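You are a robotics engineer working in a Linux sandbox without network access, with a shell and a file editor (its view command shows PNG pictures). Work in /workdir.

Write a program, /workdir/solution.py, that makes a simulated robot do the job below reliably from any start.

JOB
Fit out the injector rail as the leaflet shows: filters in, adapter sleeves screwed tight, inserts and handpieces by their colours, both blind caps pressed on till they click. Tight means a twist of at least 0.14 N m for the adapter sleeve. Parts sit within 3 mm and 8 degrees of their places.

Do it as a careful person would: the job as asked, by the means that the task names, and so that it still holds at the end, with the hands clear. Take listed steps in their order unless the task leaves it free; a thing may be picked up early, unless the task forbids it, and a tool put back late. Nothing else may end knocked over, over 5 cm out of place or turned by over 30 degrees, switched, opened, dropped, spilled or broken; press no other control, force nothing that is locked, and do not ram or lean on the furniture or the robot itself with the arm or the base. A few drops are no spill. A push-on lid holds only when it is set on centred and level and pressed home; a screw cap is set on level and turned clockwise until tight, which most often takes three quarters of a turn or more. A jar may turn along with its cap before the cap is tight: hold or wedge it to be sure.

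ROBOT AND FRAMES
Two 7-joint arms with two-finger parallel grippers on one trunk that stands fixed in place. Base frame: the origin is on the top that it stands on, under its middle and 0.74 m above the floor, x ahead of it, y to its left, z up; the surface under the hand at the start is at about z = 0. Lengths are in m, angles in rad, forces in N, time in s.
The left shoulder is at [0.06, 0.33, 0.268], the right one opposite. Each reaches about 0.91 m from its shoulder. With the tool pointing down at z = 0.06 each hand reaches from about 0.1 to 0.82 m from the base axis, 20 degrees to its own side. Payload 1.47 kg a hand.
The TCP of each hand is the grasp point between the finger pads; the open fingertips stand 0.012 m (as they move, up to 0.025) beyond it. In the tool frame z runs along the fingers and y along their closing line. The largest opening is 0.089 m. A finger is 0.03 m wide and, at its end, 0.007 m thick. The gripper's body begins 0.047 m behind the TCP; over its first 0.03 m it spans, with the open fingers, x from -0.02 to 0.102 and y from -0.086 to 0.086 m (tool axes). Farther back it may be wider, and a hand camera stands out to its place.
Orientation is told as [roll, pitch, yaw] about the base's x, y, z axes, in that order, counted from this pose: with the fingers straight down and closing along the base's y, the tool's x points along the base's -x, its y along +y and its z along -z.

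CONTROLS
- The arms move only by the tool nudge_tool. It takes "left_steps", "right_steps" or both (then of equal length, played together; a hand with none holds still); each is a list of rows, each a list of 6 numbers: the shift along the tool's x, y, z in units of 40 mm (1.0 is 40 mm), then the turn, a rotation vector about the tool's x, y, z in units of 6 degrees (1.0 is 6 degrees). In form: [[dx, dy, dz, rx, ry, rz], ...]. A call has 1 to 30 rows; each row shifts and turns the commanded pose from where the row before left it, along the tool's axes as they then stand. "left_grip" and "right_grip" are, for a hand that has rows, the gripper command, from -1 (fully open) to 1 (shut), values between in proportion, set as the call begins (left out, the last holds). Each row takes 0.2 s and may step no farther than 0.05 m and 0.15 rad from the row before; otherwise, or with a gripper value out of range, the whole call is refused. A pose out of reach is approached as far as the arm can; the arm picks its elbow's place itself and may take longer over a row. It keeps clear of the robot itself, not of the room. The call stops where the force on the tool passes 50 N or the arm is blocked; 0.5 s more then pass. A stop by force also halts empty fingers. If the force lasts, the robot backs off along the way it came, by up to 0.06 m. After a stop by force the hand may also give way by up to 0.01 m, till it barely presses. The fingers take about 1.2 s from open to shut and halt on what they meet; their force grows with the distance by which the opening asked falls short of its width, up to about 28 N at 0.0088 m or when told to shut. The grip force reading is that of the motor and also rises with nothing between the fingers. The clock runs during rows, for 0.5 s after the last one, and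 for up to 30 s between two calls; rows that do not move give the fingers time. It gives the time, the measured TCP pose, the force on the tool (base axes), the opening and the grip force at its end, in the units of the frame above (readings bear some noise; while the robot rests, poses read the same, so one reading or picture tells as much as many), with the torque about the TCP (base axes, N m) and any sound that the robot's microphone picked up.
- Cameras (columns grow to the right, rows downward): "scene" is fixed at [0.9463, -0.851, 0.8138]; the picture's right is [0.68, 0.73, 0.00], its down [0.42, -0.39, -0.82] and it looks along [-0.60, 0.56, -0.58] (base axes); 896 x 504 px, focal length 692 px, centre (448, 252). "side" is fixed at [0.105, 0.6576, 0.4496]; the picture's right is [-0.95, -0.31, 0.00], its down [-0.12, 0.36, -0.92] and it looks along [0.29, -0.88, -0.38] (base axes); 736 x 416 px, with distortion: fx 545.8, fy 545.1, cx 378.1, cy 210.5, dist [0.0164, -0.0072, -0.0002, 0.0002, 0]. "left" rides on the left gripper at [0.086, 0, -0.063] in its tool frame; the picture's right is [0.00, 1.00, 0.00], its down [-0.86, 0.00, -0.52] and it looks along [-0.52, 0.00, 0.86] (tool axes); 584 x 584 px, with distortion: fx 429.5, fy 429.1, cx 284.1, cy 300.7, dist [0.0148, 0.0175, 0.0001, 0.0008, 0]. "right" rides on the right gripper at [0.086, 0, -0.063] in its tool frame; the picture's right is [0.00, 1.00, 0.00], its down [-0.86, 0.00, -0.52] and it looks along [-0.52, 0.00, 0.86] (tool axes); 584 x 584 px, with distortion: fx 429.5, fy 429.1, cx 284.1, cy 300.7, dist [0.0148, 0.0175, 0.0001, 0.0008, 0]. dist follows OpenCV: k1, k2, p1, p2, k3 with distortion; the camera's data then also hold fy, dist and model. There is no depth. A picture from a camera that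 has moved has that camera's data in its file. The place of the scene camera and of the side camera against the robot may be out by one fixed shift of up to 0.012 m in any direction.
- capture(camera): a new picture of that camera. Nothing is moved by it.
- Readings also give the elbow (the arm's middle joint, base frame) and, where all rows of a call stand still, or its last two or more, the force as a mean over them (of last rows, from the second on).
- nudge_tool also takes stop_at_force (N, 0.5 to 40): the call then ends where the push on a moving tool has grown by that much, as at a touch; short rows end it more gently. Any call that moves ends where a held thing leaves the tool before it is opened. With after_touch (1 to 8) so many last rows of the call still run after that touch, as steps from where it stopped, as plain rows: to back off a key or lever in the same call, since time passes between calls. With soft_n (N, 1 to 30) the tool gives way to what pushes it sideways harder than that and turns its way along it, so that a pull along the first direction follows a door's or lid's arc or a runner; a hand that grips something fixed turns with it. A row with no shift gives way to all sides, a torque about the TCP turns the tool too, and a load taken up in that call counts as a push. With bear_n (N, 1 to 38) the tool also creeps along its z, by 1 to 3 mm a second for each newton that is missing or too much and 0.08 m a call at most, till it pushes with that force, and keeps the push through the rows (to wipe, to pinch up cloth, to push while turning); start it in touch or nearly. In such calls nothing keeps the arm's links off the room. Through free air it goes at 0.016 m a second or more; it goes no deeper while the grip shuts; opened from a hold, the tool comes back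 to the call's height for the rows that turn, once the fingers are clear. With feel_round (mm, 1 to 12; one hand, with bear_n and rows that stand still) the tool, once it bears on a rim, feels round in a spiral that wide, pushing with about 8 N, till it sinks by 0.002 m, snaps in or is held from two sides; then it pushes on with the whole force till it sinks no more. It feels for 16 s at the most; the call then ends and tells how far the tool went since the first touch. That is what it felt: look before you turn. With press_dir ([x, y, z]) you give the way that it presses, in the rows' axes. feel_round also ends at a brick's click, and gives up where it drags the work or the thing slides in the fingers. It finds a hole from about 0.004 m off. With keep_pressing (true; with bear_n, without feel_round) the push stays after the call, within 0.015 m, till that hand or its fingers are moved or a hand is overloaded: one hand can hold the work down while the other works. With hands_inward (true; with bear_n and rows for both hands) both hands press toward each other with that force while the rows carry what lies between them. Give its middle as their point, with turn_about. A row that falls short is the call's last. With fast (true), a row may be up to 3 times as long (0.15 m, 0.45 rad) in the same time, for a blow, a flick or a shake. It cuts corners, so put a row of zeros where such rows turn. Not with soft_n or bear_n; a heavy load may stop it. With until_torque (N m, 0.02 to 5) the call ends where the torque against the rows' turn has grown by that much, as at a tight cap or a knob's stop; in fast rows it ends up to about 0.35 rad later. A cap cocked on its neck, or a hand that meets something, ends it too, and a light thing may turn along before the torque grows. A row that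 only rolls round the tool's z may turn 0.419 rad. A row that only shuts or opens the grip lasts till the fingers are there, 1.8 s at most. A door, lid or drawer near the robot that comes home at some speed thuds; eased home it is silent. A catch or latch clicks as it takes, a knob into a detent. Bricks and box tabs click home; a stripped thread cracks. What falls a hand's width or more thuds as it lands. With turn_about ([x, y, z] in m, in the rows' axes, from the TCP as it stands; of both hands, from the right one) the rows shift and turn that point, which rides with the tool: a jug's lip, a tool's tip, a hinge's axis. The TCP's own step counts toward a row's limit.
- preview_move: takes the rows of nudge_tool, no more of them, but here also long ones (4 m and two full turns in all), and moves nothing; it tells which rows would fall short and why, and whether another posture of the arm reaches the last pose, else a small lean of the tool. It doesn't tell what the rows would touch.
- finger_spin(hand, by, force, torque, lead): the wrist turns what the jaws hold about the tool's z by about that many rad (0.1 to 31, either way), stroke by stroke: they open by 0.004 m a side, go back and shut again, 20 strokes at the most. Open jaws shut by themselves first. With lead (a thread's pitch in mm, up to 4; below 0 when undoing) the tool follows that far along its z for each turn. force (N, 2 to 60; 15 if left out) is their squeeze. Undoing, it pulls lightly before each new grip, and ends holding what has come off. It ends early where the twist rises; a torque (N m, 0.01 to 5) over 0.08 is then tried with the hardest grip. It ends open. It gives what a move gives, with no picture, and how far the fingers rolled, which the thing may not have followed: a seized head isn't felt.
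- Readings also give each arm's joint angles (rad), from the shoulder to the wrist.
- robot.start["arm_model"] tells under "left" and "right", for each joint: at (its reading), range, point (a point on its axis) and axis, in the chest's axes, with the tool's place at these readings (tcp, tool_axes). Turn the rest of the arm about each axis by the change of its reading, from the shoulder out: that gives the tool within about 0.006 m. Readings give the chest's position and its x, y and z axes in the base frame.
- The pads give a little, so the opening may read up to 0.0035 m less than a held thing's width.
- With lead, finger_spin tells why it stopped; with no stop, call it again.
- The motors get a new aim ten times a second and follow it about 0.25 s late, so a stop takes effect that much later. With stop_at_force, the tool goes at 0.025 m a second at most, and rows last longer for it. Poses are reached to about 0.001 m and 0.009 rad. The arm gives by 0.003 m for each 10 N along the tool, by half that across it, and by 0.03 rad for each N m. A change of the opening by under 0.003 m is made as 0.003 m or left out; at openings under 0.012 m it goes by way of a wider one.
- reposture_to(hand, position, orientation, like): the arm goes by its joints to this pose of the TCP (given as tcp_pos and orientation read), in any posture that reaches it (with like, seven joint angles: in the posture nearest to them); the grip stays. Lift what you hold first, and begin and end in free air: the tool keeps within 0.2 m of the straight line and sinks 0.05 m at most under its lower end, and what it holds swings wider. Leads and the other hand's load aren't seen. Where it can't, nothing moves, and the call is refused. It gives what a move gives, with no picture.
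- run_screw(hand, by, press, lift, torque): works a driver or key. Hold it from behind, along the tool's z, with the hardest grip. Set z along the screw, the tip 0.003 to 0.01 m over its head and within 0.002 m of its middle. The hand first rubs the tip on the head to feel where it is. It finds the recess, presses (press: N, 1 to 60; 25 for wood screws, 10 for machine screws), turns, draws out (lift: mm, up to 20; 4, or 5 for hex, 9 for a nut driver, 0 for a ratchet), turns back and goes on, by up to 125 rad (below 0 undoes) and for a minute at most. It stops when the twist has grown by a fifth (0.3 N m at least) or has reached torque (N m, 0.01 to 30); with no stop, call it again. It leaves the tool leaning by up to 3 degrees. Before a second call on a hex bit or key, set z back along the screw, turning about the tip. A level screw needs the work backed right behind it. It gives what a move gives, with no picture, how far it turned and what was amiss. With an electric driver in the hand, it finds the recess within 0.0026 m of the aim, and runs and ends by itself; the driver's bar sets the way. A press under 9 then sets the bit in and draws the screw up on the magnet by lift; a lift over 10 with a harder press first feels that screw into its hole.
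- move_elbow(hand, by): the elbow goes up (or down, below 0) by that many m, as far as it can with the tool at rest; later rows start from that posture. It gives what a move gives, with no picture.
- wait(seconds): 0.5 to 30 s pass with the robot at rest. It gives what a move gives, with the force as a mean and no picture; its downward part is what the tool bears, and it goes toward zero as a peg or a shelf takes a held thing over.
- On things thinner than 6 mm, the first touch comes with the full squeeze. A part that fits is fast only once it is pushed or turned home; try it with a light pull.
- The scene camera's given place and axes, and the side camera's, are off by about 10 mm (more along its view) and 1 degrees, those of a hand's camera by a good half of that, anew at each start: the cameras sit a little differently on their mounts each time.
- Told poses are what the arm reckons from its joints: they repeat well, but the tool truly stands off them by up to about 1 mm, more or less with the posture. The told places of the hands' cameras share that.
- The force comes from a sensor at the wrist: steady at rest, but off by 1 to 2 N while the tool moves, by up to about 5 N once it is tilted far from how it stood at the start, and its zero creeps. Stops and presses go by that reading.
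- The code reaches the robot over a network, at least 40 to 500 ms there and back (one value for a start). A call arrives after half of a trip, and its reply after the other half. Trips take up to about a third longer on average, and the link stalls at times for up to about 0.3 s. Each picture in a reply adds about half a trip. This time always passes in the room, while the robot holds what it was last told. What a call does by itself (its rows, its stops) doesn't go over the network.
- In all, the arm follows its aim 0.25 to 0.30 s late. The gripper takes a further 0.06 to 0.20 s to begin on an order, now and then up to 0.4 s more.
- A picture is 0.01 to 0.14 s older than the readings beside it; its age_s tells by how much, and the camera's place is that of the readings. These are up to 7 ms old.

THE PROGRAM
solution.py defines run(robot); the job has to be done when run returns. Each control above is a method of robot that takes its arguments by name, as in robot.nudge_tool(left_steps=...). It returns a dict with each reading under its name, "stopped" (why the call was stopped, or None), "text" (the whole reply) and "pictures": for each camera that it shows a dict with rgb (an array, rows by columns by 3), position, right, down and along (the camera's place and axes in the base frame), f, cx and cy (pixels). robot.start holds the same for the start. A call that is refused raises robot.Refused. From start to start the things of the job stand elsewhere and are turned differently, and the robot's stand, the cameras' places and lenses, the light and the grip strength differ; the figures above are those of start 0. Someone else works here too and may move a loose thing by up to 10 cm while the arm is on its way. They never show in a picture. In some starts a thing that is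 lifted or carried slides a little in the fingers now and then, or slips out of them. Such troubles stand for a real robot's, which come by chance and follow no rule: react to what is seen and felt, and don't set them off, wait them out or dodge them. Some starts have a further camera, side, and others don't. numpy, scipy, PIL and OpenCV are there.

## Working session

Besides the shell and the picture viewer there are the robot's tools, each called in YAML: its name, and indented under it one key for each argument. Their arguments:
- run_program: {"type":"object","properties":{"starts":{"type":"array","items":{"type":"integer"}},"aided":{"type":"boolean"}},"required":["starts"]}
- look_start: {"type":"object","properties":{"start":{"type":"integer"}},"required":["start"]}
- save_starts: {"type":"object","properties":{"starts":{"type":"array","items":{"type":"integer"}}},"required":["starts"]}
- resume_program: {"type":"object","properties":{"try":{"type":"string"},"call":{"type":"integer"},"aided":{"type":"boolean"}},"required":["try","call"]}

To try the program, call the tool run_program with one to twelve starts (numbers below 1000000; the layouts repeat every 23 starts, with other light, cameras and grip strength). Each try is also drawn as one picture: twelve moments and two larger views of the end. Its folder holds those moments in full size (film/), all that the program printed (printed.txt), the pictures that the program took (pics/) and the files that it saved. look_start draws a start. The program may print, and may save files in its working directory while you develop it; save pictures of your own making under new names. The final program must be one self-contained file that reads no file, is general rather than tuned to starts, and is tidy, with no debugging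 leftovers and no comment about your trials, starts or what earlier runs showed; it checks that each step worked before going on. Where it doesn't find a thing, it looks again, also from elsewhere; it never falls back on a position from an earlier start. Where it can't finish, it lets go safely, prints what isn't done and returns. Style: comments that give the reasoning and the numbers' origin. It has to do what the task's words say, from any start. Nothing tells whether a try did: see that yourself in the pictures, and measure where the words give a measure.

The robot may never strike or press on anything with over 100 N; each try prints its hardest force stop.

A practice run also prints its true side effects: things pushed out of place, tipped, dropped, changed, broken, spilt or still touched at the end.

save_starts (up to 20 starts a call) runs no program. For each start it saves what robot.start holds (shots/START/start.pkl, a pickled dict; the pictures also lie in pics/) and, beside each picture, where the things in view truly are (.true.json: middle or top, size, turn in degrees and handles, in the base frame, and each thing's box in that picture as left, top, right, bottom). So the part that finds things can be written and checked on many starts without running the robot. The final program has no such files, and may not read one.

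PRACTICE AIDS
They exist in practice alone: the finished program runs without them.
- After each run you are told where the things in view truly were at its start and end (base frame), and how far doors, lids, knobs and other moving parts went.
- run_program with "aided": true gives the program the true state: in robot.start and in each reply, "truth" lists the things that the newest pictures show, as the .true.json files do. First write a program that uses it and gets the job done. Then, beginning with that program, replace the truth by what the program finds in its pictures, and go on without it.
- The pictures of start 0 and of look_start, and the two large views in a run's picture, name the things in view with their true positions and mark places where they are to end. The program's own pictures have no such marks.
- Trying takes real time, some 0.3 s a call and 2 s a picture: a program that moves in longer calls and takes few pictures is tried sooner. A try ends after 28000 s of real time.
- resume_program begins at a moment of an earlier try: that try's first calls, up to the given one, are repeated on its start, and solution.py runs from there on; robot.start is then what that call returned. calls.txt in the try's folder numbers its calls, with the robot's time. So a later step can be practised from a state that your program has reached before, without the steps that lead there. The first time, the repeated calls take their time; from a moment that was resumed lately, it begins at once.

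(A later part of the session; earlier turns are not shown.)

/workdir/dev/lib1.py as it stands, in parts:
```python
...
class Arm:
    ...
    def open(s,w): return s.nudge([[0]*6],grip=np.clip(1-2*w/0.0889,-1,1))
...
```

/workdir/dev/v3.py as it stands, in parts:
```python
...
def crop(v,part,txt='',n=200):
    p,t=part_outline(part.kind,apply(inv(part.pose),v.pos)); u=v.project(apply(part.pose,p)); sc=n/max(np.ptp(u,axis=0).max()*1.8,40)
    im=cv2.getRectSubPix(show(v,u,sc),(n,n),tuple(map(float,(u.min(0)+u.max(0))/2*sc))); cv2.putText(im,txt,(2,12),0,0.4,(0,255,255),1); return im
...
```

run_program:
  starts: [147,148,149,150,151,252]

```text
start 147: the program ran to its end; ended at 1363 s after 495 calls; force stops 0; side effects: none; picture: runs/053_start147/film.png
truly, at the start (base frame, m): ceramic filter middle [0.395, 0.201, 0.016], turned -90.0 degrees; red insert middle [0.314, -0.364, 0.013], turned -53.0 degrees; red-banded handpiece middle [0.382, -0.389, 0.063], turned -180.0 degrees; ceramic filter middle [0.395, 0.157, 0.016], turned -90.0 degrees; blue insert middle [0.16, -0.311, 0.013], turned -94.0 degrees; blue-banded handpiece middle [0.382, -0.493, 0.066], turned -180.0 degrees; ceramic filter middle [0.395, 0.113, 0.016], turned -90.0 degrees; green insert middle [0.299, -0.466, 0.013], turned -95.0 degrees; green-banded handpiece middle [0.385, -0.337, 0.066], turned -180.0 degrees; ceramic filter middle [0.395, 0.069, 0.016], turned -90.0 degrees; yellow insert middle [0.234, -0.445, 0.013], turned -75.0 degrees; yellow-banded handpiece middle [0.382, -0.441, 0.06], turned -180.0 degrees; adapter sleeve middle [0.376, -0.011, 0.022], turned -96.0 degrees; adapter sleeve middle [0.163, 0.111, 0.022], turned -119.0 degrees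; adapter sleeve middle [0.31, 0.041, 0.022], turned -97.0 degrees; adapter sleeve middle [0.31, 0.125, 0.022], turned -76.0 degrees
truly, at the end (base frame, m): ceramic filter middle [0.266, -0.23, 0.046], turned -90.0 degrees; red insert middle [0.265, -0.049, 0.076], turned -44.0 degrees; red-banded handpiece middle [0.262, -0.05, 0.122], turned -180.0 degrees; ceramic filter middle [0.266, -0.17, 0.046], turned -90.0 degrees; blue insert middle [0.265, -0.11, 0.076], turned -12.0 degrees; blue-banded handpiece middle [0.261, -0.11, 0.125], turned 180.0 degrees; ceramic filter middle [0.266, -0.11, 0.046], turned -90.0 degrees; green insert middle [0.265, -0.17, 0.076], turned -97.0 degrees; green-banded handpiece middle [0.265, -0.171, 0.125], turned 180.0 degrees; ceramic filter middle [0.266, -0.05, 0.046], turned -90.0 degrees; yellow insert middle [0.265, -0.23, 0.076], turned -77.0 degrees; yellow-banded handpiece middle [0.262, -0.23, 0.119], turned 180.0 degrees; adapter sleeve middle [0.265, -0.11, 0.056], turned -89.0 degrees; adapter sleeve middle [0.265, -0.23, 0.056], turned -93.0 degrees; adapter sleeve middle [0.265, -0.05, 0.056], turned -95.0 degrees; adapter sleeve middle [0.265, -0.17, 0.056], turned -76.0 degrees

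start 148: the program ran to its end; ended at 1432 s after 511 calls; force stops 0; side effects: none; picture: runs/053_start148/film.png
truly, at the start (base frame, m): ceramic filter middle [0.395, 0.201, 0.016], turned -90.0 degrees; red insert middle [0.184, -0.413, 0.013], turned -79.0 degrees; red-banded handpiece middle [0.382, -0.389, 0.063], turned -180.0 degrees; ceramic filter middle [0.395, 0.157, 0.016], turned -90.0 degrees; blue insert middle [0.322, -0.325, 0.013], turned -113.0 degrees; blue-banded handpiece middle [0.382, -0.493, 0.066], turned 180.0 degrees; ceramic filter middle [0.395, 0.113, 0.016], turned -90.0 degrees; green insert middle [0.315, -0.435, 0.013], turned -87.0 degrees; green-banded handpiece middle [0.385, -0.337, 0.066], turned -180.0 degrees; ceramic filter middle [0.395, 0.069, 0.016], turned -90.0 degrees; yellow insert middle [0.251, -0.481, 0.013], turned -90.0 degrees; yellow-banded handpiece middle [0.382, -0.441, 0.06], turned -180.0 degrees; adapter sleeve middle [0.376, -0.022, 0.022], turned -68.0 degrees; adapter sleeve middle [0.164, 0.094, 0.022], turned -116.0 degrees; adapter sleeve middle [0.275, 0.116, 0.022], turned -56.0 degrees; adapter sleeve middle [0.333, 0.136, 0.022], turned -111.0 degrees
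truly, at the end (base frame, m): ceramic filter middle [0.266, -0.23, 0.046], turned -90.0 degrees; red insert middle [0.265, -0.049, 0.076], turned -73.0 degrees; red-banded handpiece middle [0.262, -0.049, 0.122], turned 180.0 degrees; ceramic filter middle [0.265, -0.17, 0.046], turned -90.0 degrees; blue insert middle [0.265, -0.11, 0.076], turned -53.0 degrees; blue-banded handpiece middle [0.262, -0.11, 0.125], turned -180.0 degrees; ceramic filter middle [0.265, -0.11, 0.046], turned -90.0 degrees; green insert middle [0.264, -0.17, 0.076], turned -48.0 degrees; green-banded handpiece middle [0.264, -0.17, 0.125], turned 180.0 degrees; ceramic filter middle [0.265, -0.05, 0.046], turned -90.0 degrees; yellow insert middle [0.265, -0.23, 0.076], turned -94.0 degrees; yellow-banded handpiece middle [0.262, -0.23, 0.119], turned 180.0 degrees; adapter sleeve middle [0.265, -0.11, 0.056], turned -66.0 degrees; adapter sleeve middle [0.265, -0.23, 0.056], turned -75.0 degrees; adapter sleeve middle [0.265, -0.17, 0.056], turned -55.0 degrees; adapter sleeve middle [0.265, -0.05, 0.056], turned -110.0 degrees
red insert: the fingers did not close on it
red insert: things have been moved

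start 149: the program ran to its end; ended at 1480 s after 541 calls; force stops 0; side effects: none; picture: runs/053_start149/film.png
truly, at the start (base frame, m): ceramic filter middle [0.395, 0.2, 0.016], turned -89.0 degrees; red insert middle [0.177, -0.319, 0.013], turned -104.0 degrees; red-banded handpiece middle [0.382, -0.389, 0.063], turned -180.0 degrees; ceramic filter middle [0.395, 0.157, 0.016], turned -90.0 degrees; blue insert middle [0.21, -0.387, 0.013], turned -74.0 degrees; blue-banded handpiece middle [0.382, -0.493, 0.066], turned 180.0 degrees; ceramic filter middle [0.395, 0.113, 0.016], turned -90.0 degrees; green insert middle [0.323, -0.432, 0.013], turned -104.0 degrees; green-banded handpiece middle [0.385, -0.337, 0.066], turned -180.0 degrees; ceramic filter middle [0.395, 0.069, 0.016], turned -90.0 degrees; yellow insert middle [0.221, -0.471, 0.013], turned -121.0 degrees; yellow-banded handpiece middle [0.382, -0.441, 0.06], turned -180.0 degrees; adapter sleeve middle [0.169, 0.062, 0.022], turned -90.0 degrees; adapter sleeve middle [0.242, 0.157, 0.022], turned -62.0 degrees; adapter sleeve middle [0.351, 0.0, 0.022], turned -59.0 degrees; adapter sleeve middle [0.313, 0.074, 0.022], turned -103.0 degrees
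truly, at the end (base frame, m): red insert middle [0.265, -0.05, 0.076], turned -102.0 degrees; red-banded handpiece middle [0.262, -0.05, 0.122], turned -180.0 degrees; blue insert middle [0.264, -0.11, 0.076], turned -72.0 degrees; blue-banded handpiece middle [0.261, -0.111, 0.125], turned 179.0 degrees; ceramic filter middle [0.265, -0.05, 0.046], turned -90.0 degrees; green insert middle [0.265, -0.17, 0.076], turned -165.0 degrees; green-banded handpiece middle [0.265, -0.17, 0.125], turned 177.0 degrees; yellow insert middle [0.265, -0.23, 0.076], turned -124.0 degrees; yellow-banded handpiece middle [0.262, -0.231, 0.119], turned 180.0 degrees; adapter sleeve middle [0.265, -0.17, 0.056], turned -90.0 degrees; adapter sleeve middle [0.265, -0.23, 0.056], turned -71.0 degrees; adapter sleeve middle [0.265, -0.11, 0.056], turned -58.0 degrees; adapter sleeve middle [0.265, -0.05, 0.056], turned -122.0 degrees; blind cap middle [0.265, 0.01, 0.044], turned -61.0 degrees; blind cap middle [0.265, -0.29, 0.044], turned -107.0 degrees; molar tooth middle [0.287, 0.496, 0.031], turned -90.0 degrees
cap: it is not where it was
green insert: it slipped out of the fingers
red handpiece: it does not lie as it seemed to from afar
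green handpiece: it slid in the fingers

start 150: the program ran to its end; ended at 1248 s after 493 calls; force stops 0; side effects: none; picture: runs/053_start150/film.png
truly, at the start (base frame, m): ceramic filter middle [0.395, 0.201, 0.016], turned -90.0 degrees; red insert middle [0.38, -0.274, 0.013], turned -77.0 degrees; red-banded handpiece middle [0.382, -0.389, 0.063], turned -180.0 degrees; ceramic filter middle [0.395, 0.157, 0.016], turned -90.0 degrees; blue insert middle [0.232, -0.357, 0.013], turned -60.0 degrees; blue-banded handpiece middle [0.382, -0.493, 0.066], turned -180.0 degrees; ceramic filter middle [0.395, 0.113, 0.016], turned -90.0 degrees; green insert middle [0.317, -0.437, 0.013], turned -70.0 degrees; green-banded handpiece middle [0.385, -0.337, 0.066], turned -180.0 degrees; ceramic filter middle [0.395, 0.069, 0.016], turned -90.0 degrees; yellow insert middle [0.115, -0.471, 0.013], turned -94.0 degrees; yellow-banded handpiece middle [0.382, -0.441, 0.06], turned -180.0 degrees; adapter sleeve middle [0.229, 0.028, 0.022], turned -80.0 degrees; adapter sleeve middle [0.149, 0.036, 0.022], turned -94.0 degrees; adapter sleeve middle [0.354, 0.051, 0.022], turned -74.0 degrees; adapter sleeve middle [0.336, 0.193, 0.022], turned -60.0 degrees
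truly, at the end (base frame, m): ceramic filter middle [0.266, -0.23, 0.046], turned -90.0 degrees; red insert middle [0.265, -0.05, 0.076], turned -75.0 degrees; red-banded handpiece middle [0.262, -0.05, 0.122], turned 180.0 degrees; ceramic filter middle [0.265, -0.17, 0.046], turned -90.0 degrees; blue insert middle [0.265, -0.11, 0.076], turned -34.0 degrees; blue-banded handpiece middle [0.262, -0.111, 0.125], turned 180.0 degrees; ceramic filter middle [0.265, -0.049, 0.046], turned -90.0 degrees; green insert middle [0.266, -0.17, 0.076], turned -166.0 degrees; green-banded handpiece middle [0.266, -0.17, 0.125], turned 180.0 degrees; ceramic filter middle [0.265, -0.11, 0.046], turned -90.0 degrees; yellow insert middle [0.265, -0.23, 0.076], turned -92.0 degrees; yellow-banded handpiece middle [0.262, -0.23, 0.119], turned 180.0 degrees; adapter sleeve middle [0.265, -0.23, 0.056], turned -122.0 degrees; adapter sleeve middle [0.265, -0.11, 0.056], turned -94.0 degrees; adapter sleeve middle [0.265, -0.05, 0.056], turned -75.0 degrees; adapter sleeve middle [0.265, -0.17, 0.056], turned -61.0 degrees

start 151: the program ran to its end; ended at 1249 s after 532 calls; force stops 0; side effects: none; picture: runs/053_start151/film.png
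truly, at the start (base frame, m): ceramic filter middle [0.395, 0.201, 0.016], turned -90.0 degrees; red insert middle [0.305, -0.364, 0.013], turned -58.0 degrees; red-banded handpiece middle [0.382, -0.389, 0.063], turned -180.0 degrees; ceramic filter middle [0.395, 0.157, 0.016], turned -90.0 degrees; blue insert middle [0.195, -0.295, 0.013], turned -128.0 degrees; blue-banded handpiece middle [0.382, -0.493, 0.066], turned -180.0 degrees; ceramic filter middle [0.395, 0.113, 0.016], turned -90.0 degrees; green insert middle [0.183, -0.358, 0.013], turned -125.0 degrees; green-banded handpiece middle [0.385, -0.337, 0.066], turned -180.0 degrees; ceramic filter middle [0.395, 0.069, 0.016], turned -90.0 degrees; yellow insert middle [0.134, -0.419, 0.013], turned -92.0 degrees; yellow-banded handpiece middle [0.382, -0.441, 0.06], turned -180.0 degrees; adapter sleeve middle [0.154, 0.086, 0.022], turned -111.0 degrees; adapter sleeve middle [0.266, 0.111, 0.022], turned -112.0 degrees; adapter sleeve middle [0.389, -0.032, 0.022], turned -54.0 degrees; adapter sleeve middle [0.335, 0.217, 0.022], turned -81.0 degrees
truly, at the end (base frame, m): red insert middle [0.265, -0.05, 0.076], turned -58.0 degrees; red-banded handpiece middle [0.261, -0.05, 0.122], turned -180.0 degrees; ceramic filter middle [0.265, -0.17, 0.046], turned -90.0 degrees; blue insert middle [0.265, -0.11, 0.076], turned -105.0 degrees; blue-banded handpiece middle [0.262, -0.11, 0.125], turned 180.0 degrees; ceramic filter middle [0.265, -0.109, 0.046], turned -90.0 degrees; green insert middle [0.265, -0.17, 0.076], turned -66.0 degrees; green-banded handpiece middle [0.264, -0.17, 0.125], turned -180.0 degrees; ceramic filter middle [0.265, -0.05, 0.046], turned -90.0 degrees; yellow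 insert middle [0.265, -0.23, 0.076], turned -74.0 degrees; yellow-banded handpiece middle [0.262, -0.23, 0.119], turned 180.0 degrees; adapter sleeve middle [0.265, -0.23, 0.056], turned -127.0 degrees; adapter sleeve middle [0.265, -0.11, 0.056], turned -131.0 degrees; adapter sleeve middle [0.265, -0.05, 0.056], turned -47.0 degrees; adapter sleeve middle [0.265, -0.17, 0.056], turned -99.0 degrees; blind cap middle [0.265, 0.01, 0.044], turned -117.0 degrees
cap: it is not where it was
blue insert: the right arm did not get through: stopped in row 1 (right hand): the held thing left the tool; the commanded pose is now the measured one

start 252: the program ran to its end; ended at 1603 s after 574 calls; force stops 0; side effects: none; picture: runs/053_start252/film.png
truly, at the start (base frame, m): ceramic filter middle [0.563, 0.287, 0.016], turned -135.0 degrees; red insert middle [0.126, -0.045, 0.013], turned -153.0 degrees; red-banded handpiece middle [0.136, -0.121, 0.063], turned 135.0 degrees; ceramic filter middle [0.532, 0.256, 0.016], turned -135.0 degrees; blue insert middle [0.039, 0.08, 0.013], turned -145.0 degrees; blue-banded handpiece middle [0.063, -0.194, 0.066], turned 135.0 degrees; ceramic filter middle [0.501, 0.225, 0.016], turned -135.0 degrees; green insert middle [0.062, -0.117, 0.013], turned -143.0 degrees; green-banded handpiece middle [0.175, -0.086, 0.066], turned 135.0 degrees; ceramic filter middle [0.47, 0.194, 0.016], turned -135.0 degrees; yellow insert middle [-0.088, 0.01, 0.013], turned -142.0 degrees; yellow-banded handpiece middle [0.1, -0.158, 0.06], turned 135.0 degrees; adapter sleeve middle [0.349, 0.39, 0.022], turned -119.0 degrees; adapter sleeve middle [0.421, 0.403, 0.022], turned -108.0 degrees; adapter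 sleeve middle [0.301, 0.321, 0.022], turned -150.0 degrees; adapter sleeve middle [0.406, 0.305, 0.022], turned -134.0 degrees
truly, at the end (base frame, m): ceramic filter middle [0.293, 0.202, 0.046], turned -135.0 degrees; red insert middle [0.293, 0.202, 0.076], turned -154.0 degrees; red-banded handpiece middle [0.291, 0.204, 0.122], turned 135.0 degrees; ceramic filter middle [0.208, 0.116, 0.046], turned -135.0 degrees; blue insert middle [0.25, 0.159, 0.076], turned -168.0 degrees; blue-banded handpiece middle [0.248, 0.162, 0.125], turned 135.0 degrees; ceramic filter middle [0.166, 0.074, 0.046], turned -135.0 degrees; green insert middle [0.208, 0.116, 0.076], turned -123.0 degrees; green-banded handpiece middle [0.209, 0.117, 0.125], turned 135.0 degrees; ceramic filter middle [0.251, 0.158, 0.046], turned -135.0 degrees; yellow insert middle [0.166, 0.074, 0.076], turned -80.0 degrees; yellow-banded handpiece middle [0.164, 0.076, 0.119], turned 135.0 degrees; adapter sleeve middle [0.209, 0.117, 0.056], turned -117.0 degrees; adapter sleeve middle [0.251, 0.159, 0.056], turned -108.0 degrees; adapter sleeve middle [0.166, 0.074, 0.056], turned -149.0 degrees; adapter sleeve middle [0.293, 0.202, 0.056], turned -134.0 degrees
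cap: it is not where it was
green insert: it does not lie as it seemed to from afar
yellow handpiece: the left arm refused: it found no way there; nothing moved
yellow handpiece: the left arm refused: it found no way there; nothing moved
```

```bash
cd /workdir && cat > dev/ends.py <<'E'
import sys,glob
from PIL import Image, ImageDraw
runs=sorted(glob.glob(f'/workdir/runs/{sys.argv[1]}_start*'))
im=Image.new('RGB',(584*3,400*((len(runs)+2)//3)))
for i,r in enumerate(runs):
    f=sorted(glob.glob(r+'/pics/*.png'),key=lambda f:int(f.split('/')[-1].split('_')[0]))[-1]
    p=Image.open(f).convert('RGB').crop((0,0,584,400)); ImageDraw.Draw(p).text((4,4),r.split('/')[-1],fill=(255,0,0))
    im.paste(p,(584*(i%3),400*(i//3)))
im.save('/workdir/tmp/m0.png')
E
python3 dev/ends.py 053; cat runs/053_start151/printed.txt
```

```text
cap: it is not where it was
blue insert: the right arm did not get through: stopped in row 1 (right hand): the held thing left the tool; the commanded pose is now the measured one
```

View /workdir/tmp/m0.png

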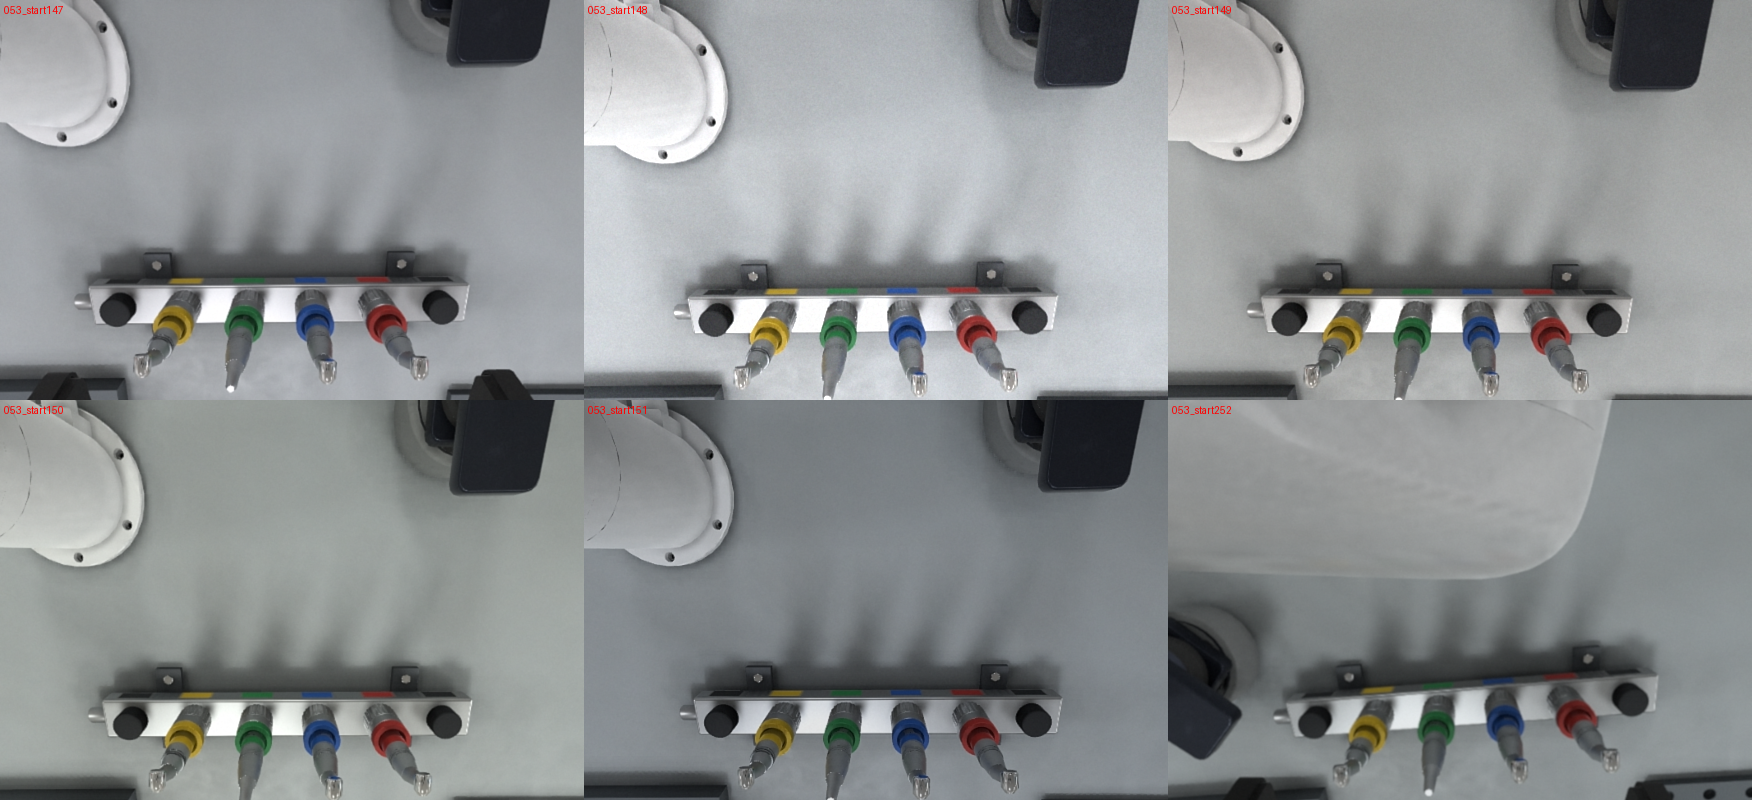

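run_program:
  starts: [152,153,154,155,156,157]

```text
start 152: the program ran to its end; ended at 1418 s after 566 calls; force stops 0; side effects: none; picture: runs/054_start152/film.png
truly, at the start (base frame, m): ceramic filter middle [0.395, 0.201, 0.016], turned -90.0 degrees; red insert middle [0.321, -0.314, 0.013], turned -122.0 degrees; red-banded handpiece middle [0.382, -0.389, 0.063], turned -180.0 degrees; ceramic filter middle [0.395, 0.157, 0.016], turned -90.0 degrees; blue insert middle [0.312, -0.375, 0.013], turned -110.0 degrees; blue-banded handpiece middle [0.382, -0.493, 0.066], turned 180.0 degrees; ceramic filter middle [0.395, 0.113, 0.016], turned -90.0 degrees; green insert middle [0.253, -0.404, 0.013], turned -87.0 degrees; green-banded handpiece middle [0.385, -0.337, 0.066], turned -180.0 degrees; ceramic filter middle [0.395, 0.069, 0.016], turned -90.0 degrees; yellow insert middle [0.314, -0.465, 0.013], turned -88.0 degrees; yellow-banded handpiece middle [0.382, -0.441, 0.06], turned -180.0 degrees; adapter sleeve middle [0.158, -0.013, 0.022], turned -97.0 degrees; adapter sleeve middle [0.14, 0.056, 0.022], turned -71.0 degrees; adapter sleeve middle [0.338, 0.058, 0.022], turned -116.0 degrees; adapter sleeve middle [0.222, 0.084, 0.022], turned -123.0 degrees
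truly, at the end (base frame, m): ceramic filter middle [0.265, -0.229, 0.046], turned -89.0 degrees; red insert middle [0.265, -0.05, 0.076], turned -121.0 degrees; red-banded handpiece middle [0.261, -0.051, 0.122], turned 178.0 degrees; ceramic filter middle [0.265, -0.17, 0.046], turned -90.0 degrees; blue insert middle [0.265, -0.11, 0.076], turned -31.0 degrees; blue-banded handpiece middle [0.261, -0.11, 0.125], turned 180.0 degrees; ceramic filter middle [0.265, -0.05, 0.046], turned -87.0 degrees; green insert middle [0.265, -0.17, 0.076], turned -88.0 degrees; green-banded handpiece middle [0.265, -0.17, 0.125], turned 180.0 degrees; ceramic filter middle [0.265, -0.109, 0.046], turned -90.0 degrees; yellow insert middle [0.266, -0.23, 0.076], turned -147.0 degrees; yellow-banded handpiece middle [0.263, -0.23, 0.119], turned 180.0 degrees; adapter sleeve middle [0.265, -0.23, 0.056], turned -15.0 degrees; adapter sleeve middle [0.265, -0.17, 0.056], turned -81.0 degrees; adapter sleeve middle [0.265, -0.05, 0.056], turned -115.0 degrees; adapter sleeve middle [0.265, -0.11, 0.056], turned -135.0 degrees
sleeve: it slipped out of the fingers
sleeve: it slipped out of the fingers

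start 153: the program ran to its end; ended at 1373 s after 515 calls; force stops 0; side effects: none; picture: runs/054_start153/film.png
truly, at the start (base frame, m): ceramic filter middle [0.395, 0.201, 0.016], turned -90.0 degrees; red insert middle [0.298, -0.389, 0.013], turned -60.0 degrees; red-banded handpiece middle [0.382, -0.389, 0.063], turned -180.0 degrees; ceramic filter middle [0.395, 0.157, 0.016], turned -90.0 degrees; blue insert middle [0.193, -0.428, 0.013], turned -105.0 degrees; blue-banded handpiece middle [0.382, -0.493, 0.066], turned 180.0 degrees; ceramic filter middle [0.395, 0.113, 0.016], turned -90.0 degrees; green insert middle [0.309, -0.461, 0.013], turned -74.0 degrees; green-banded handpiece middle [0.385, -0.337, 0.066], turned -180.0 degrees; ceramic filter middle [0.395, 0.069, 0.016], turned -90.0 degrees; yellow insert middle [0.124, -0.472, 0.013], turned -111.0 degrees; yellow-banded handpiece middle [0.382, -0.441, 0.06], turned -180.0 degrees; adapter sleeve middle [0.145, 0.036, 0.022], turned -116.0 degrees; adapter sleeve middle [0.166, 0.14, 0.022], turned -81.0 degrees; adapter sleeve middle [0.329, 0.072, 0.022], turned -112.0 degrees; adapter sleeve middle [0.268, 0.16, 0.022], turned -101.0 degrees
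truly, at the end (base frame, m): ceramic filter middle [0.264, -0.23, 0.046], turned -110.0 degrees; red insert middle [0.265, -0.05, 0.076], turned -57.0 degrees; red-banded handpiece middle [0.261, -0.05, 0.122], turned -180.0 degrees; ceramic filter middle [0.266, -0.17, 0.046], turned -90.0 degrees; blue insert middle [0.265, -0.11, 0.076], turned -98.0 degrees; blue-banded handpiece middle [0.262, -0.11, 0.125], turned 180.0 degrees; ceramic filter middle [0.266, -0.05, 0.046], turned -89.0 degrees; green insert middle [0.266, -0.17, 0.076], turned -73.0 degrees; green-banded handpiece middle [0.265, -0.17, 0.125], turned 180.0 degrees; ceramic filter middle [0.265, -0.11, 0.046], turned -90.0 degrees; yellow insert middle [0.265, -0.23, 0.076], turned -110.0 degrees; yellow-banded handpiece middle [0.262, -0.23, 0.119], turned 180.0 degrees; adapter sleeve middle [0.265, -0.11, 0.056], turned -109.0 degrees; adapter sleeve middle [0.265, -0.23, 0.056], turned -42.0 degrees; adapter sleeve middle [0.265, -0.05, 0.056], turned -108.0 degrees; adapter sleeve middle [0.265, -0.17, 0.056], turned -114.0 degrees

start 154: the program ran to its end; ended at 1261 s after 517 calls; force stops 0; side effects: none; picture: runs/054_start154/film.png
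truly, at the start (base frame, m): ceramic filter middle [0.395, 0.201, 0.016], turned -90.0 degrees; red insert middle [0.301, -0.4, 0.013], turned -104.0 degrees; red-banded handpiece middle [0.382, -0.389, 0.063], turned -180.0 degrees; ceramic filter middle [0.395, 0.157, 0.016], turned -90.0 degrees; blue insert middle [0.188, -0.403, 0.013], turned -63.0 degrees; blue-banded handpiece middle [0.382, -0.493, 0.066], turned -180.0 degrees; ceramic filter middle [0.395, 0.113, 0.016], turned -90.0 degrees; green insert middle [0.229, -0.327, 0.013], turned -70.0 degrees; green-banded handpiece middle [0.385, -0.337, 0.066], turned -180.0 degrees; ceramic filter middle [0.395, 0.069, 0.016], turned -90.0 degrees; yellow insert middle [0.321, -0.339, 0.013], turned -94.0 degrees; yellow-banded handpiece middle [0.382, -0.441, 0.06], turned -180.0 degrees; adapter sleeve middle [0.363, -0.004, 0.022], turned -84.0 degrees; adapter sleeve middle [0.227, 0.051, 0.022], turned -97.0 degrees; adapter sleeve middle [0.305, 0.106, 0.022], turned -115.0 degrees; adapter sleeve middle [0.29, 0.199, 0.022], turned -62.0 degrees
truly, at the end (base frame, m): ceramic filter middle [0.266, -0.23, 0.046], turned -90.0 degrees; red insert middle [0.265, -0.05, 0.076], turned -145.0 degrees; red-banded handpiece middle [0.262, -0.05, 0.122], turned -180.0 degrees; ceramic filter middle [0.265, -0.169, 0.046], turned -87.0 degrees; blue insert middle [0.265, -0.11, 0.076], turned -84.0 degrees; blue-banded handpiece middle [0.262, -0.111, 0.125], turned -180.0 degrees; ceramic filter middle [0.266, -0.05, 0.046], turned -89.0 degrees; green insert middle [0.266, -0.17, 0.076], turned -7.0 degrees; green-banded handpiece middle [0.266, -0.17, 0.125], turned 180.0 degrees; ceramic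 filter middle [0.265, -0.109, 0.046], turned -90.0 degrees; yellow insert middle [0.265, -0.229, 0.076], turned -133.0 degrees; yellow-banded handpiece middle [0.261, -0.229, 0.119], turned 180.0 degrees; adapter sleeve middle [0.265, -0.11, 0.056], turned -77.0 degrees; adapter sleeve middle [0.265, -0.17, 0.056], turned -96.0 degrees; adapter sleeve middle [0.265, -0.05, 0.056], turned -115.0 degrees; adapter sleeve middle [0.265, -0.23, 0.056], turned -73.0 degrees
sleeve: the fingers did not close on it
sleeve: things have been moved

start 155: the program ran to its end; ended at 1351 s after 505 calls; force stops 0; side effects: none; picture: runs/054_start155/film.png
truly, at the start (base frame, m): ceramic filter middle [0.395, 0.201, 0.016], turned -90.0 degrees; red insert middle [0.193, -0.327, 0.013], turned -60.0 degrees; red-banded handpiece middle [0.382, -0.389, 0.063], turned -180.0 degrees; ceramic filter middle [0.395, 0.157, 0.016], turned -90.0 degrees; blue insert middle [0.193, -0.405, 0.013], turned -94.0 degrees; blue-banded handpiece middle [0.382, -0.493, 0.066], turned -180.0 degrees; ceramic filter middle [0.394, 0.114, 0.016], turned -92.0 degrees; green insert middle [0.301, -0.434, 0.013], turned -115.0 degrees; green-banded handpiece middle [0.385, -0.337, 0.066], turned -180.0 degrees; ceramic filter middle [0.395, 0.069, 0.016], turned -100.0 degrees; yellow insert middle [0.13, -0.474, 0.013], turned -96.0 degrees; yellow-banded handpiece middle [0.382, -0.441, 0.06], turned -180.0 degrees; adapter sleeve middle [0.147, 0.075, 0.022], turned -56.0 degrees; adapter sleeve middle [0.167, 0.149, 0.022], turned -60.0 degrees; adapter sleeve middle [0.244, 0.117, 0.022], turned -65.0 degrees; adapter sleeve middle [0.314, 0.2, 0.022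], turned -64.0 degrees
truly, at the end (base frame, m): ceramic filter middle [0.265, -0.229, 0.046], turned -90.0 degrees; red insert middle [0.266, -0.05, 0.076], turned -62.0 degrees; red-banded handpiece middle [0.263, -0.051, 0.122], turned -177.0 degrees; ceramic filter middle [0.265, -0.049, 0.046], turned -90.0 degrees; blue insert middle [0.265, -0.11, 0.076], turned -115.0 degrees; blue-banded handpiece middle [0.262, -0.11, 0.125], turned 180.0 degrees; ceramic filter middle [0.265, -0.169, 0.046], turned -93.0 degrees; green insert middle [0.265, -0.17, 0.076], turned -54.0 degrees; green-banded handpiece middle [0.265, -0.17, 0.125], turned 180.0 degrees; ceramic filter middle [0.265, -0.109, 0.046], turned -100.0 degrees; yellow insert middle [0.265, -0.229, 0.076], turned -97.0 degrees; yellow-banded handpiece middle [0.262, -0.229, 0.119], turned -179.0 degrees; adapter sleeve middle [0.265, -0.17, 0.056], turned -49.0 degrees; adapter sleeve middle [0.265, -0.23, 0.056], turned -92.0 degrees; adapter sleeve middle [0.265, -0.11, 0.056], turned -85.0 degrees; adapter sleeve middle [0.265, -0.05, 0.056], turned -62.0 degrees

start 156: the program ran to its end; ended at 1283 s after 500 calls; force stops 0; side effects: none; picture: runs/054_start156/film.png
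truly, at the start (base frame, m): ceramic filter middle [0.395, 0.201, 0.016], turned -90.0 degrees; red insert middle [0.232, -0.339, 0.013], turned -83.0 degrees; red-banded handpiece middle [0.382, -0.389, 0.063], turned -180.0 degrees; ceramic filter middle [0.395, 0.157, 0.016], turned -90.0 degrees; blue insert middle [0.185, -0.272, 0.013], turned -62.0 degrees; blue-banded handpiece middle [0.382, -0.493, 0.066], turned 180.0 degrees; ceramic filter middle [0.395, 0.113, 0.016], turned -90.0 degrees; green insert middle [0.313, -0.499, 0.013], turned -119.0 degrees; green-banded handpiece middle [0.385, -0.337, 0.066], turned -180.0 degrees; ceramic filter middle [0.395, 0.069, 0.016], turned -90.0 degrees; yellow insert middle [0.243, -0.457, 0.013], turned -112.0 degrees; yellow-banded handpiece middle [0.382, -0.441, 0.06], turned -180.0 degrees; adapter sleeve middle [0.16, 0.067, 0.022], turned -90.0 degrees; adapter sleeve middle [0.149, 0.129, 0.022], turned -111.0 degrees; adapter sleeve middle [0.339, 0.017, 0.022], turned -56.0 degrees; adapter sleeve middle [0.226, 0.077, 0.022], turned -116.0 degrees
truly, at the end (base frame, m): red insert middle [0.265, -0.049, 0.076], turned -81.0 degrees; red-banded handpiece middle [0.262, -0.049, 0.122], turned 180.0 degrees; blue insert middle [0.265, -0.11, 0.076], turned -2.0 degrees; blue-banded handpiece middle [0.262, -0.111, 0.125], turned 178.0 degrees; ceramic filter middle [0.265, -0.05, 0.046], turned -90.0 degrees; green insert middle [0.265, -0.17, 0.076], turned -160.0 degrees; green-banded handpiece middle [0.265, -0.17, 0.125], turned 180.0 degrees; ceramic filter middle [0.265, -0.11, 0.046], turned -90.0 degrees; yellow insert middle [0.265, -0.231, 0.076], turned -112.0 degrees; yellow-banded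 handpiece middle [0.262, -0.231, 0.119], turned 180.0 degrees; adapter sleeve middle [0.265, -0.17, 0.056], turned -82.0 degrees; adapter sleeve middle [0.265, -0.23, 0.056], turned -131.0 degrees; adapter sleeve middle [0.265, -0.05, 0.056], turned -46.0 degrees; adapter sleeve middle [0.265, -0.11, 0.056], turned -140.0 degrees; blind cap middle [0.265, 0.01, 0.044], turned -75.0 degrees; blind cap middle [0.265, -0.29, 0.044], turned -161.0 degrees
sleeve: it is not where it was

start 157: the program ran to its end; ended at 1260 s after 507 calls; force stops 0; side effects: none; picture: runs/054_start157/film.png
truly, at the start (base frame, m): ceramic filter middle [0.395, 0.201, 0.016], turned -90.0 degrees; red insert middle [0.322, -0.308, 0.013], turned -80.0 degrees; red-banded handpiece middle [0.382, -0.389, 0.063], turned -180.0 degrees; ceramic filter middle [0.395, 0.157, 0.016], turned -90.0 degrees; blue insert middle [0.235, -0.395, 0.013], turned -102.0 degrees; blue-banded handpiece middle [0.382, -0.493, 0.066], turned -180.0 degrees; ceramic filter middle [0.395, 0.113, 0.016], turned -90.0 degrees; green insert middle [0.22, -0.334, 0.013], turned -57.0 degrees; green-banded handpiece middle [0.385, -0.337, 0.066], turned -180.0 degrees; ceramic filter middle [0.395, 0.069, 0.016], turned -90.0 degrees; yellow insert middle [0.316, -0.394, 0.013], turned -112.0 degrees; yellow-banded handpiece middle [0.382, -0.441, 0.06], turned -180.0 degrees; adapter sleeve middle [0.304, 0.051, 0.022], turned -82.0 degrees; adapter sleeve middle [0.126, 0.158, 0.022], turned -101.0 degrees; adapter sleeve middle [0.212, 0.046, 0.022], turned -69.0 degrees; adapter sleeve middle [0.274, 0.16, 0.022], turned -98.0 degrees
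truly, at the end (base frame, m): ceramic filter middle [0.266, -0.23, 0.046], turned -89.0 degrees; red insert middle [0.265, -0.05, 0.076], turned -81.0 degrees; red-banded handpiece middle [0.262, -0.051, 0.122], turned -180.0 degrees; ceramic filter middle [0.266, -0.17, 0.046], turned -88.0 degrees; blue insert middle [0.264, -0.11, 0.076], turned -98.0 degrees; blue-banded handpiece middle [0.261, -0.11, 0.125], turned 180.0 degrees; ceramic filter middle [0.265, -0.11, 0.046], turned -90.0 degrees; green insert middle [0.265, -0.17, 0.076], turned -16.0 degrees; green-banded handpiece middle [0.265, -0.171, 0.125], turned 180.0 degrees; ceramic filter middle [0.265, -0.05, 0.046], turned -90.0 degrees; yellow insert middle [0.265, -0.23, 0.076], turned -155.0 degrees; yellow-banded handpiece middle [0.262, -0.23, 0.119], turned 180.0 degrees; adapter sleeve middle [0.265, -0.11, 0.056], turned -83.0 degrees; adapter sleeve middle [0.265, -0.23, 0.056], turned -102.0 degrees; adapter sleeve middle [0.265, -0.05, 0.056], turned -70.0 degrees; adapter sleeve middle [0.265, -0.17, 0.056], turned -118.0 degrees
sleeve: the right arm refused: it found no way there; nothing moved
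```

```bash
cd /workdir && python3 dev/ends.py 054; grep -n "def spin" -A22 solution.py; grep -h -i "not done\|stopped, with" runs/05[34]_*/printed.txt; md5sum solution.py; grep -n -i "open(\|pickle\|truth\|imwrite\|start [0-9]\|trial run\|earlier run\|debug" solution.py; head -5 runs/054_start152/calls.txt; grep -c spin runs/05[34]_*/calls.txt; ls runs/054_start152
```

```text
1115:    def spin(self, by, lead):
1116-        """Turns a sleeve on its thread; whether it came up against the torque, which is 1.5 times that asked for."""
1117-        self.call(self.robot.finger_spin, hand=self.side, by=by, lead=lead, force=15, torque=0.22)
1118-        self.aim = self.pose
1119-        return "torque" in self.stopped
1120-
1121-    def rise(self):
1122-        if self.pose[2, 3] < TRAVEL - 0.01:
1123-            self.move(raised(self.aim, TRAVEL - self.aim[2, 3]))
1124-
1125-    def park(self):
1126-        """Out of the other arm's way, high above its own end of the bench."""
1127-        self.rise()
1128-        self.reposture(tool_pose(self.base + [0.24, self.sign * 0.17, 0.36], np.pi))
1129-
1130-    def arc(self, start, end, bulge, righting):
1131-        """Level poses from one to the other round the column, with the wrist turning the way that is open.
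1132-
1133-        Half way, the curve swerves to its left by bulge, and the hand has lost that share of its lean.
1134-        """
1135-        (azimuth, wrist), (to_azimuth, to_wrist) = self.bearing(start), self.bearing(end)
1136-        radius, to_radius = apart(start[:3, 3], self.base), apart(end[:3, 3], self.base)
1137-        swing, spin = to_azimuth - azimuth, to_azimuth + to_wrist - azimuth - wrist
c06aa3d79bec93fbf9757701f18b95b7  solution.py
1 1.3 s nudge_tool
2 5.8 s reposture_to
3 7.1 s nudge_tool
4 10.2 s reposture_to
5 14.3 s reposture_to
runs/053_start147/calls.txt:8
runs/053_start148/calls.txt:8
runs/053_start149/calls.txt:8
runs/053_start150/calls.txt:8
runs/053_start151/calls.txt:8
runs/053_start252/calls.txt:8
runs/054_start152/calls.txt:8
runs/054_start153/calls.txt:8
runs/054_start154/calls.txt:8
runs/054_start155/calls.txt:8
runs/054_start156/calls.txt:8
runs/054_start157/calls.txt:8
calls.txt
film
film.png
pics
printed.txt
solution.py
```

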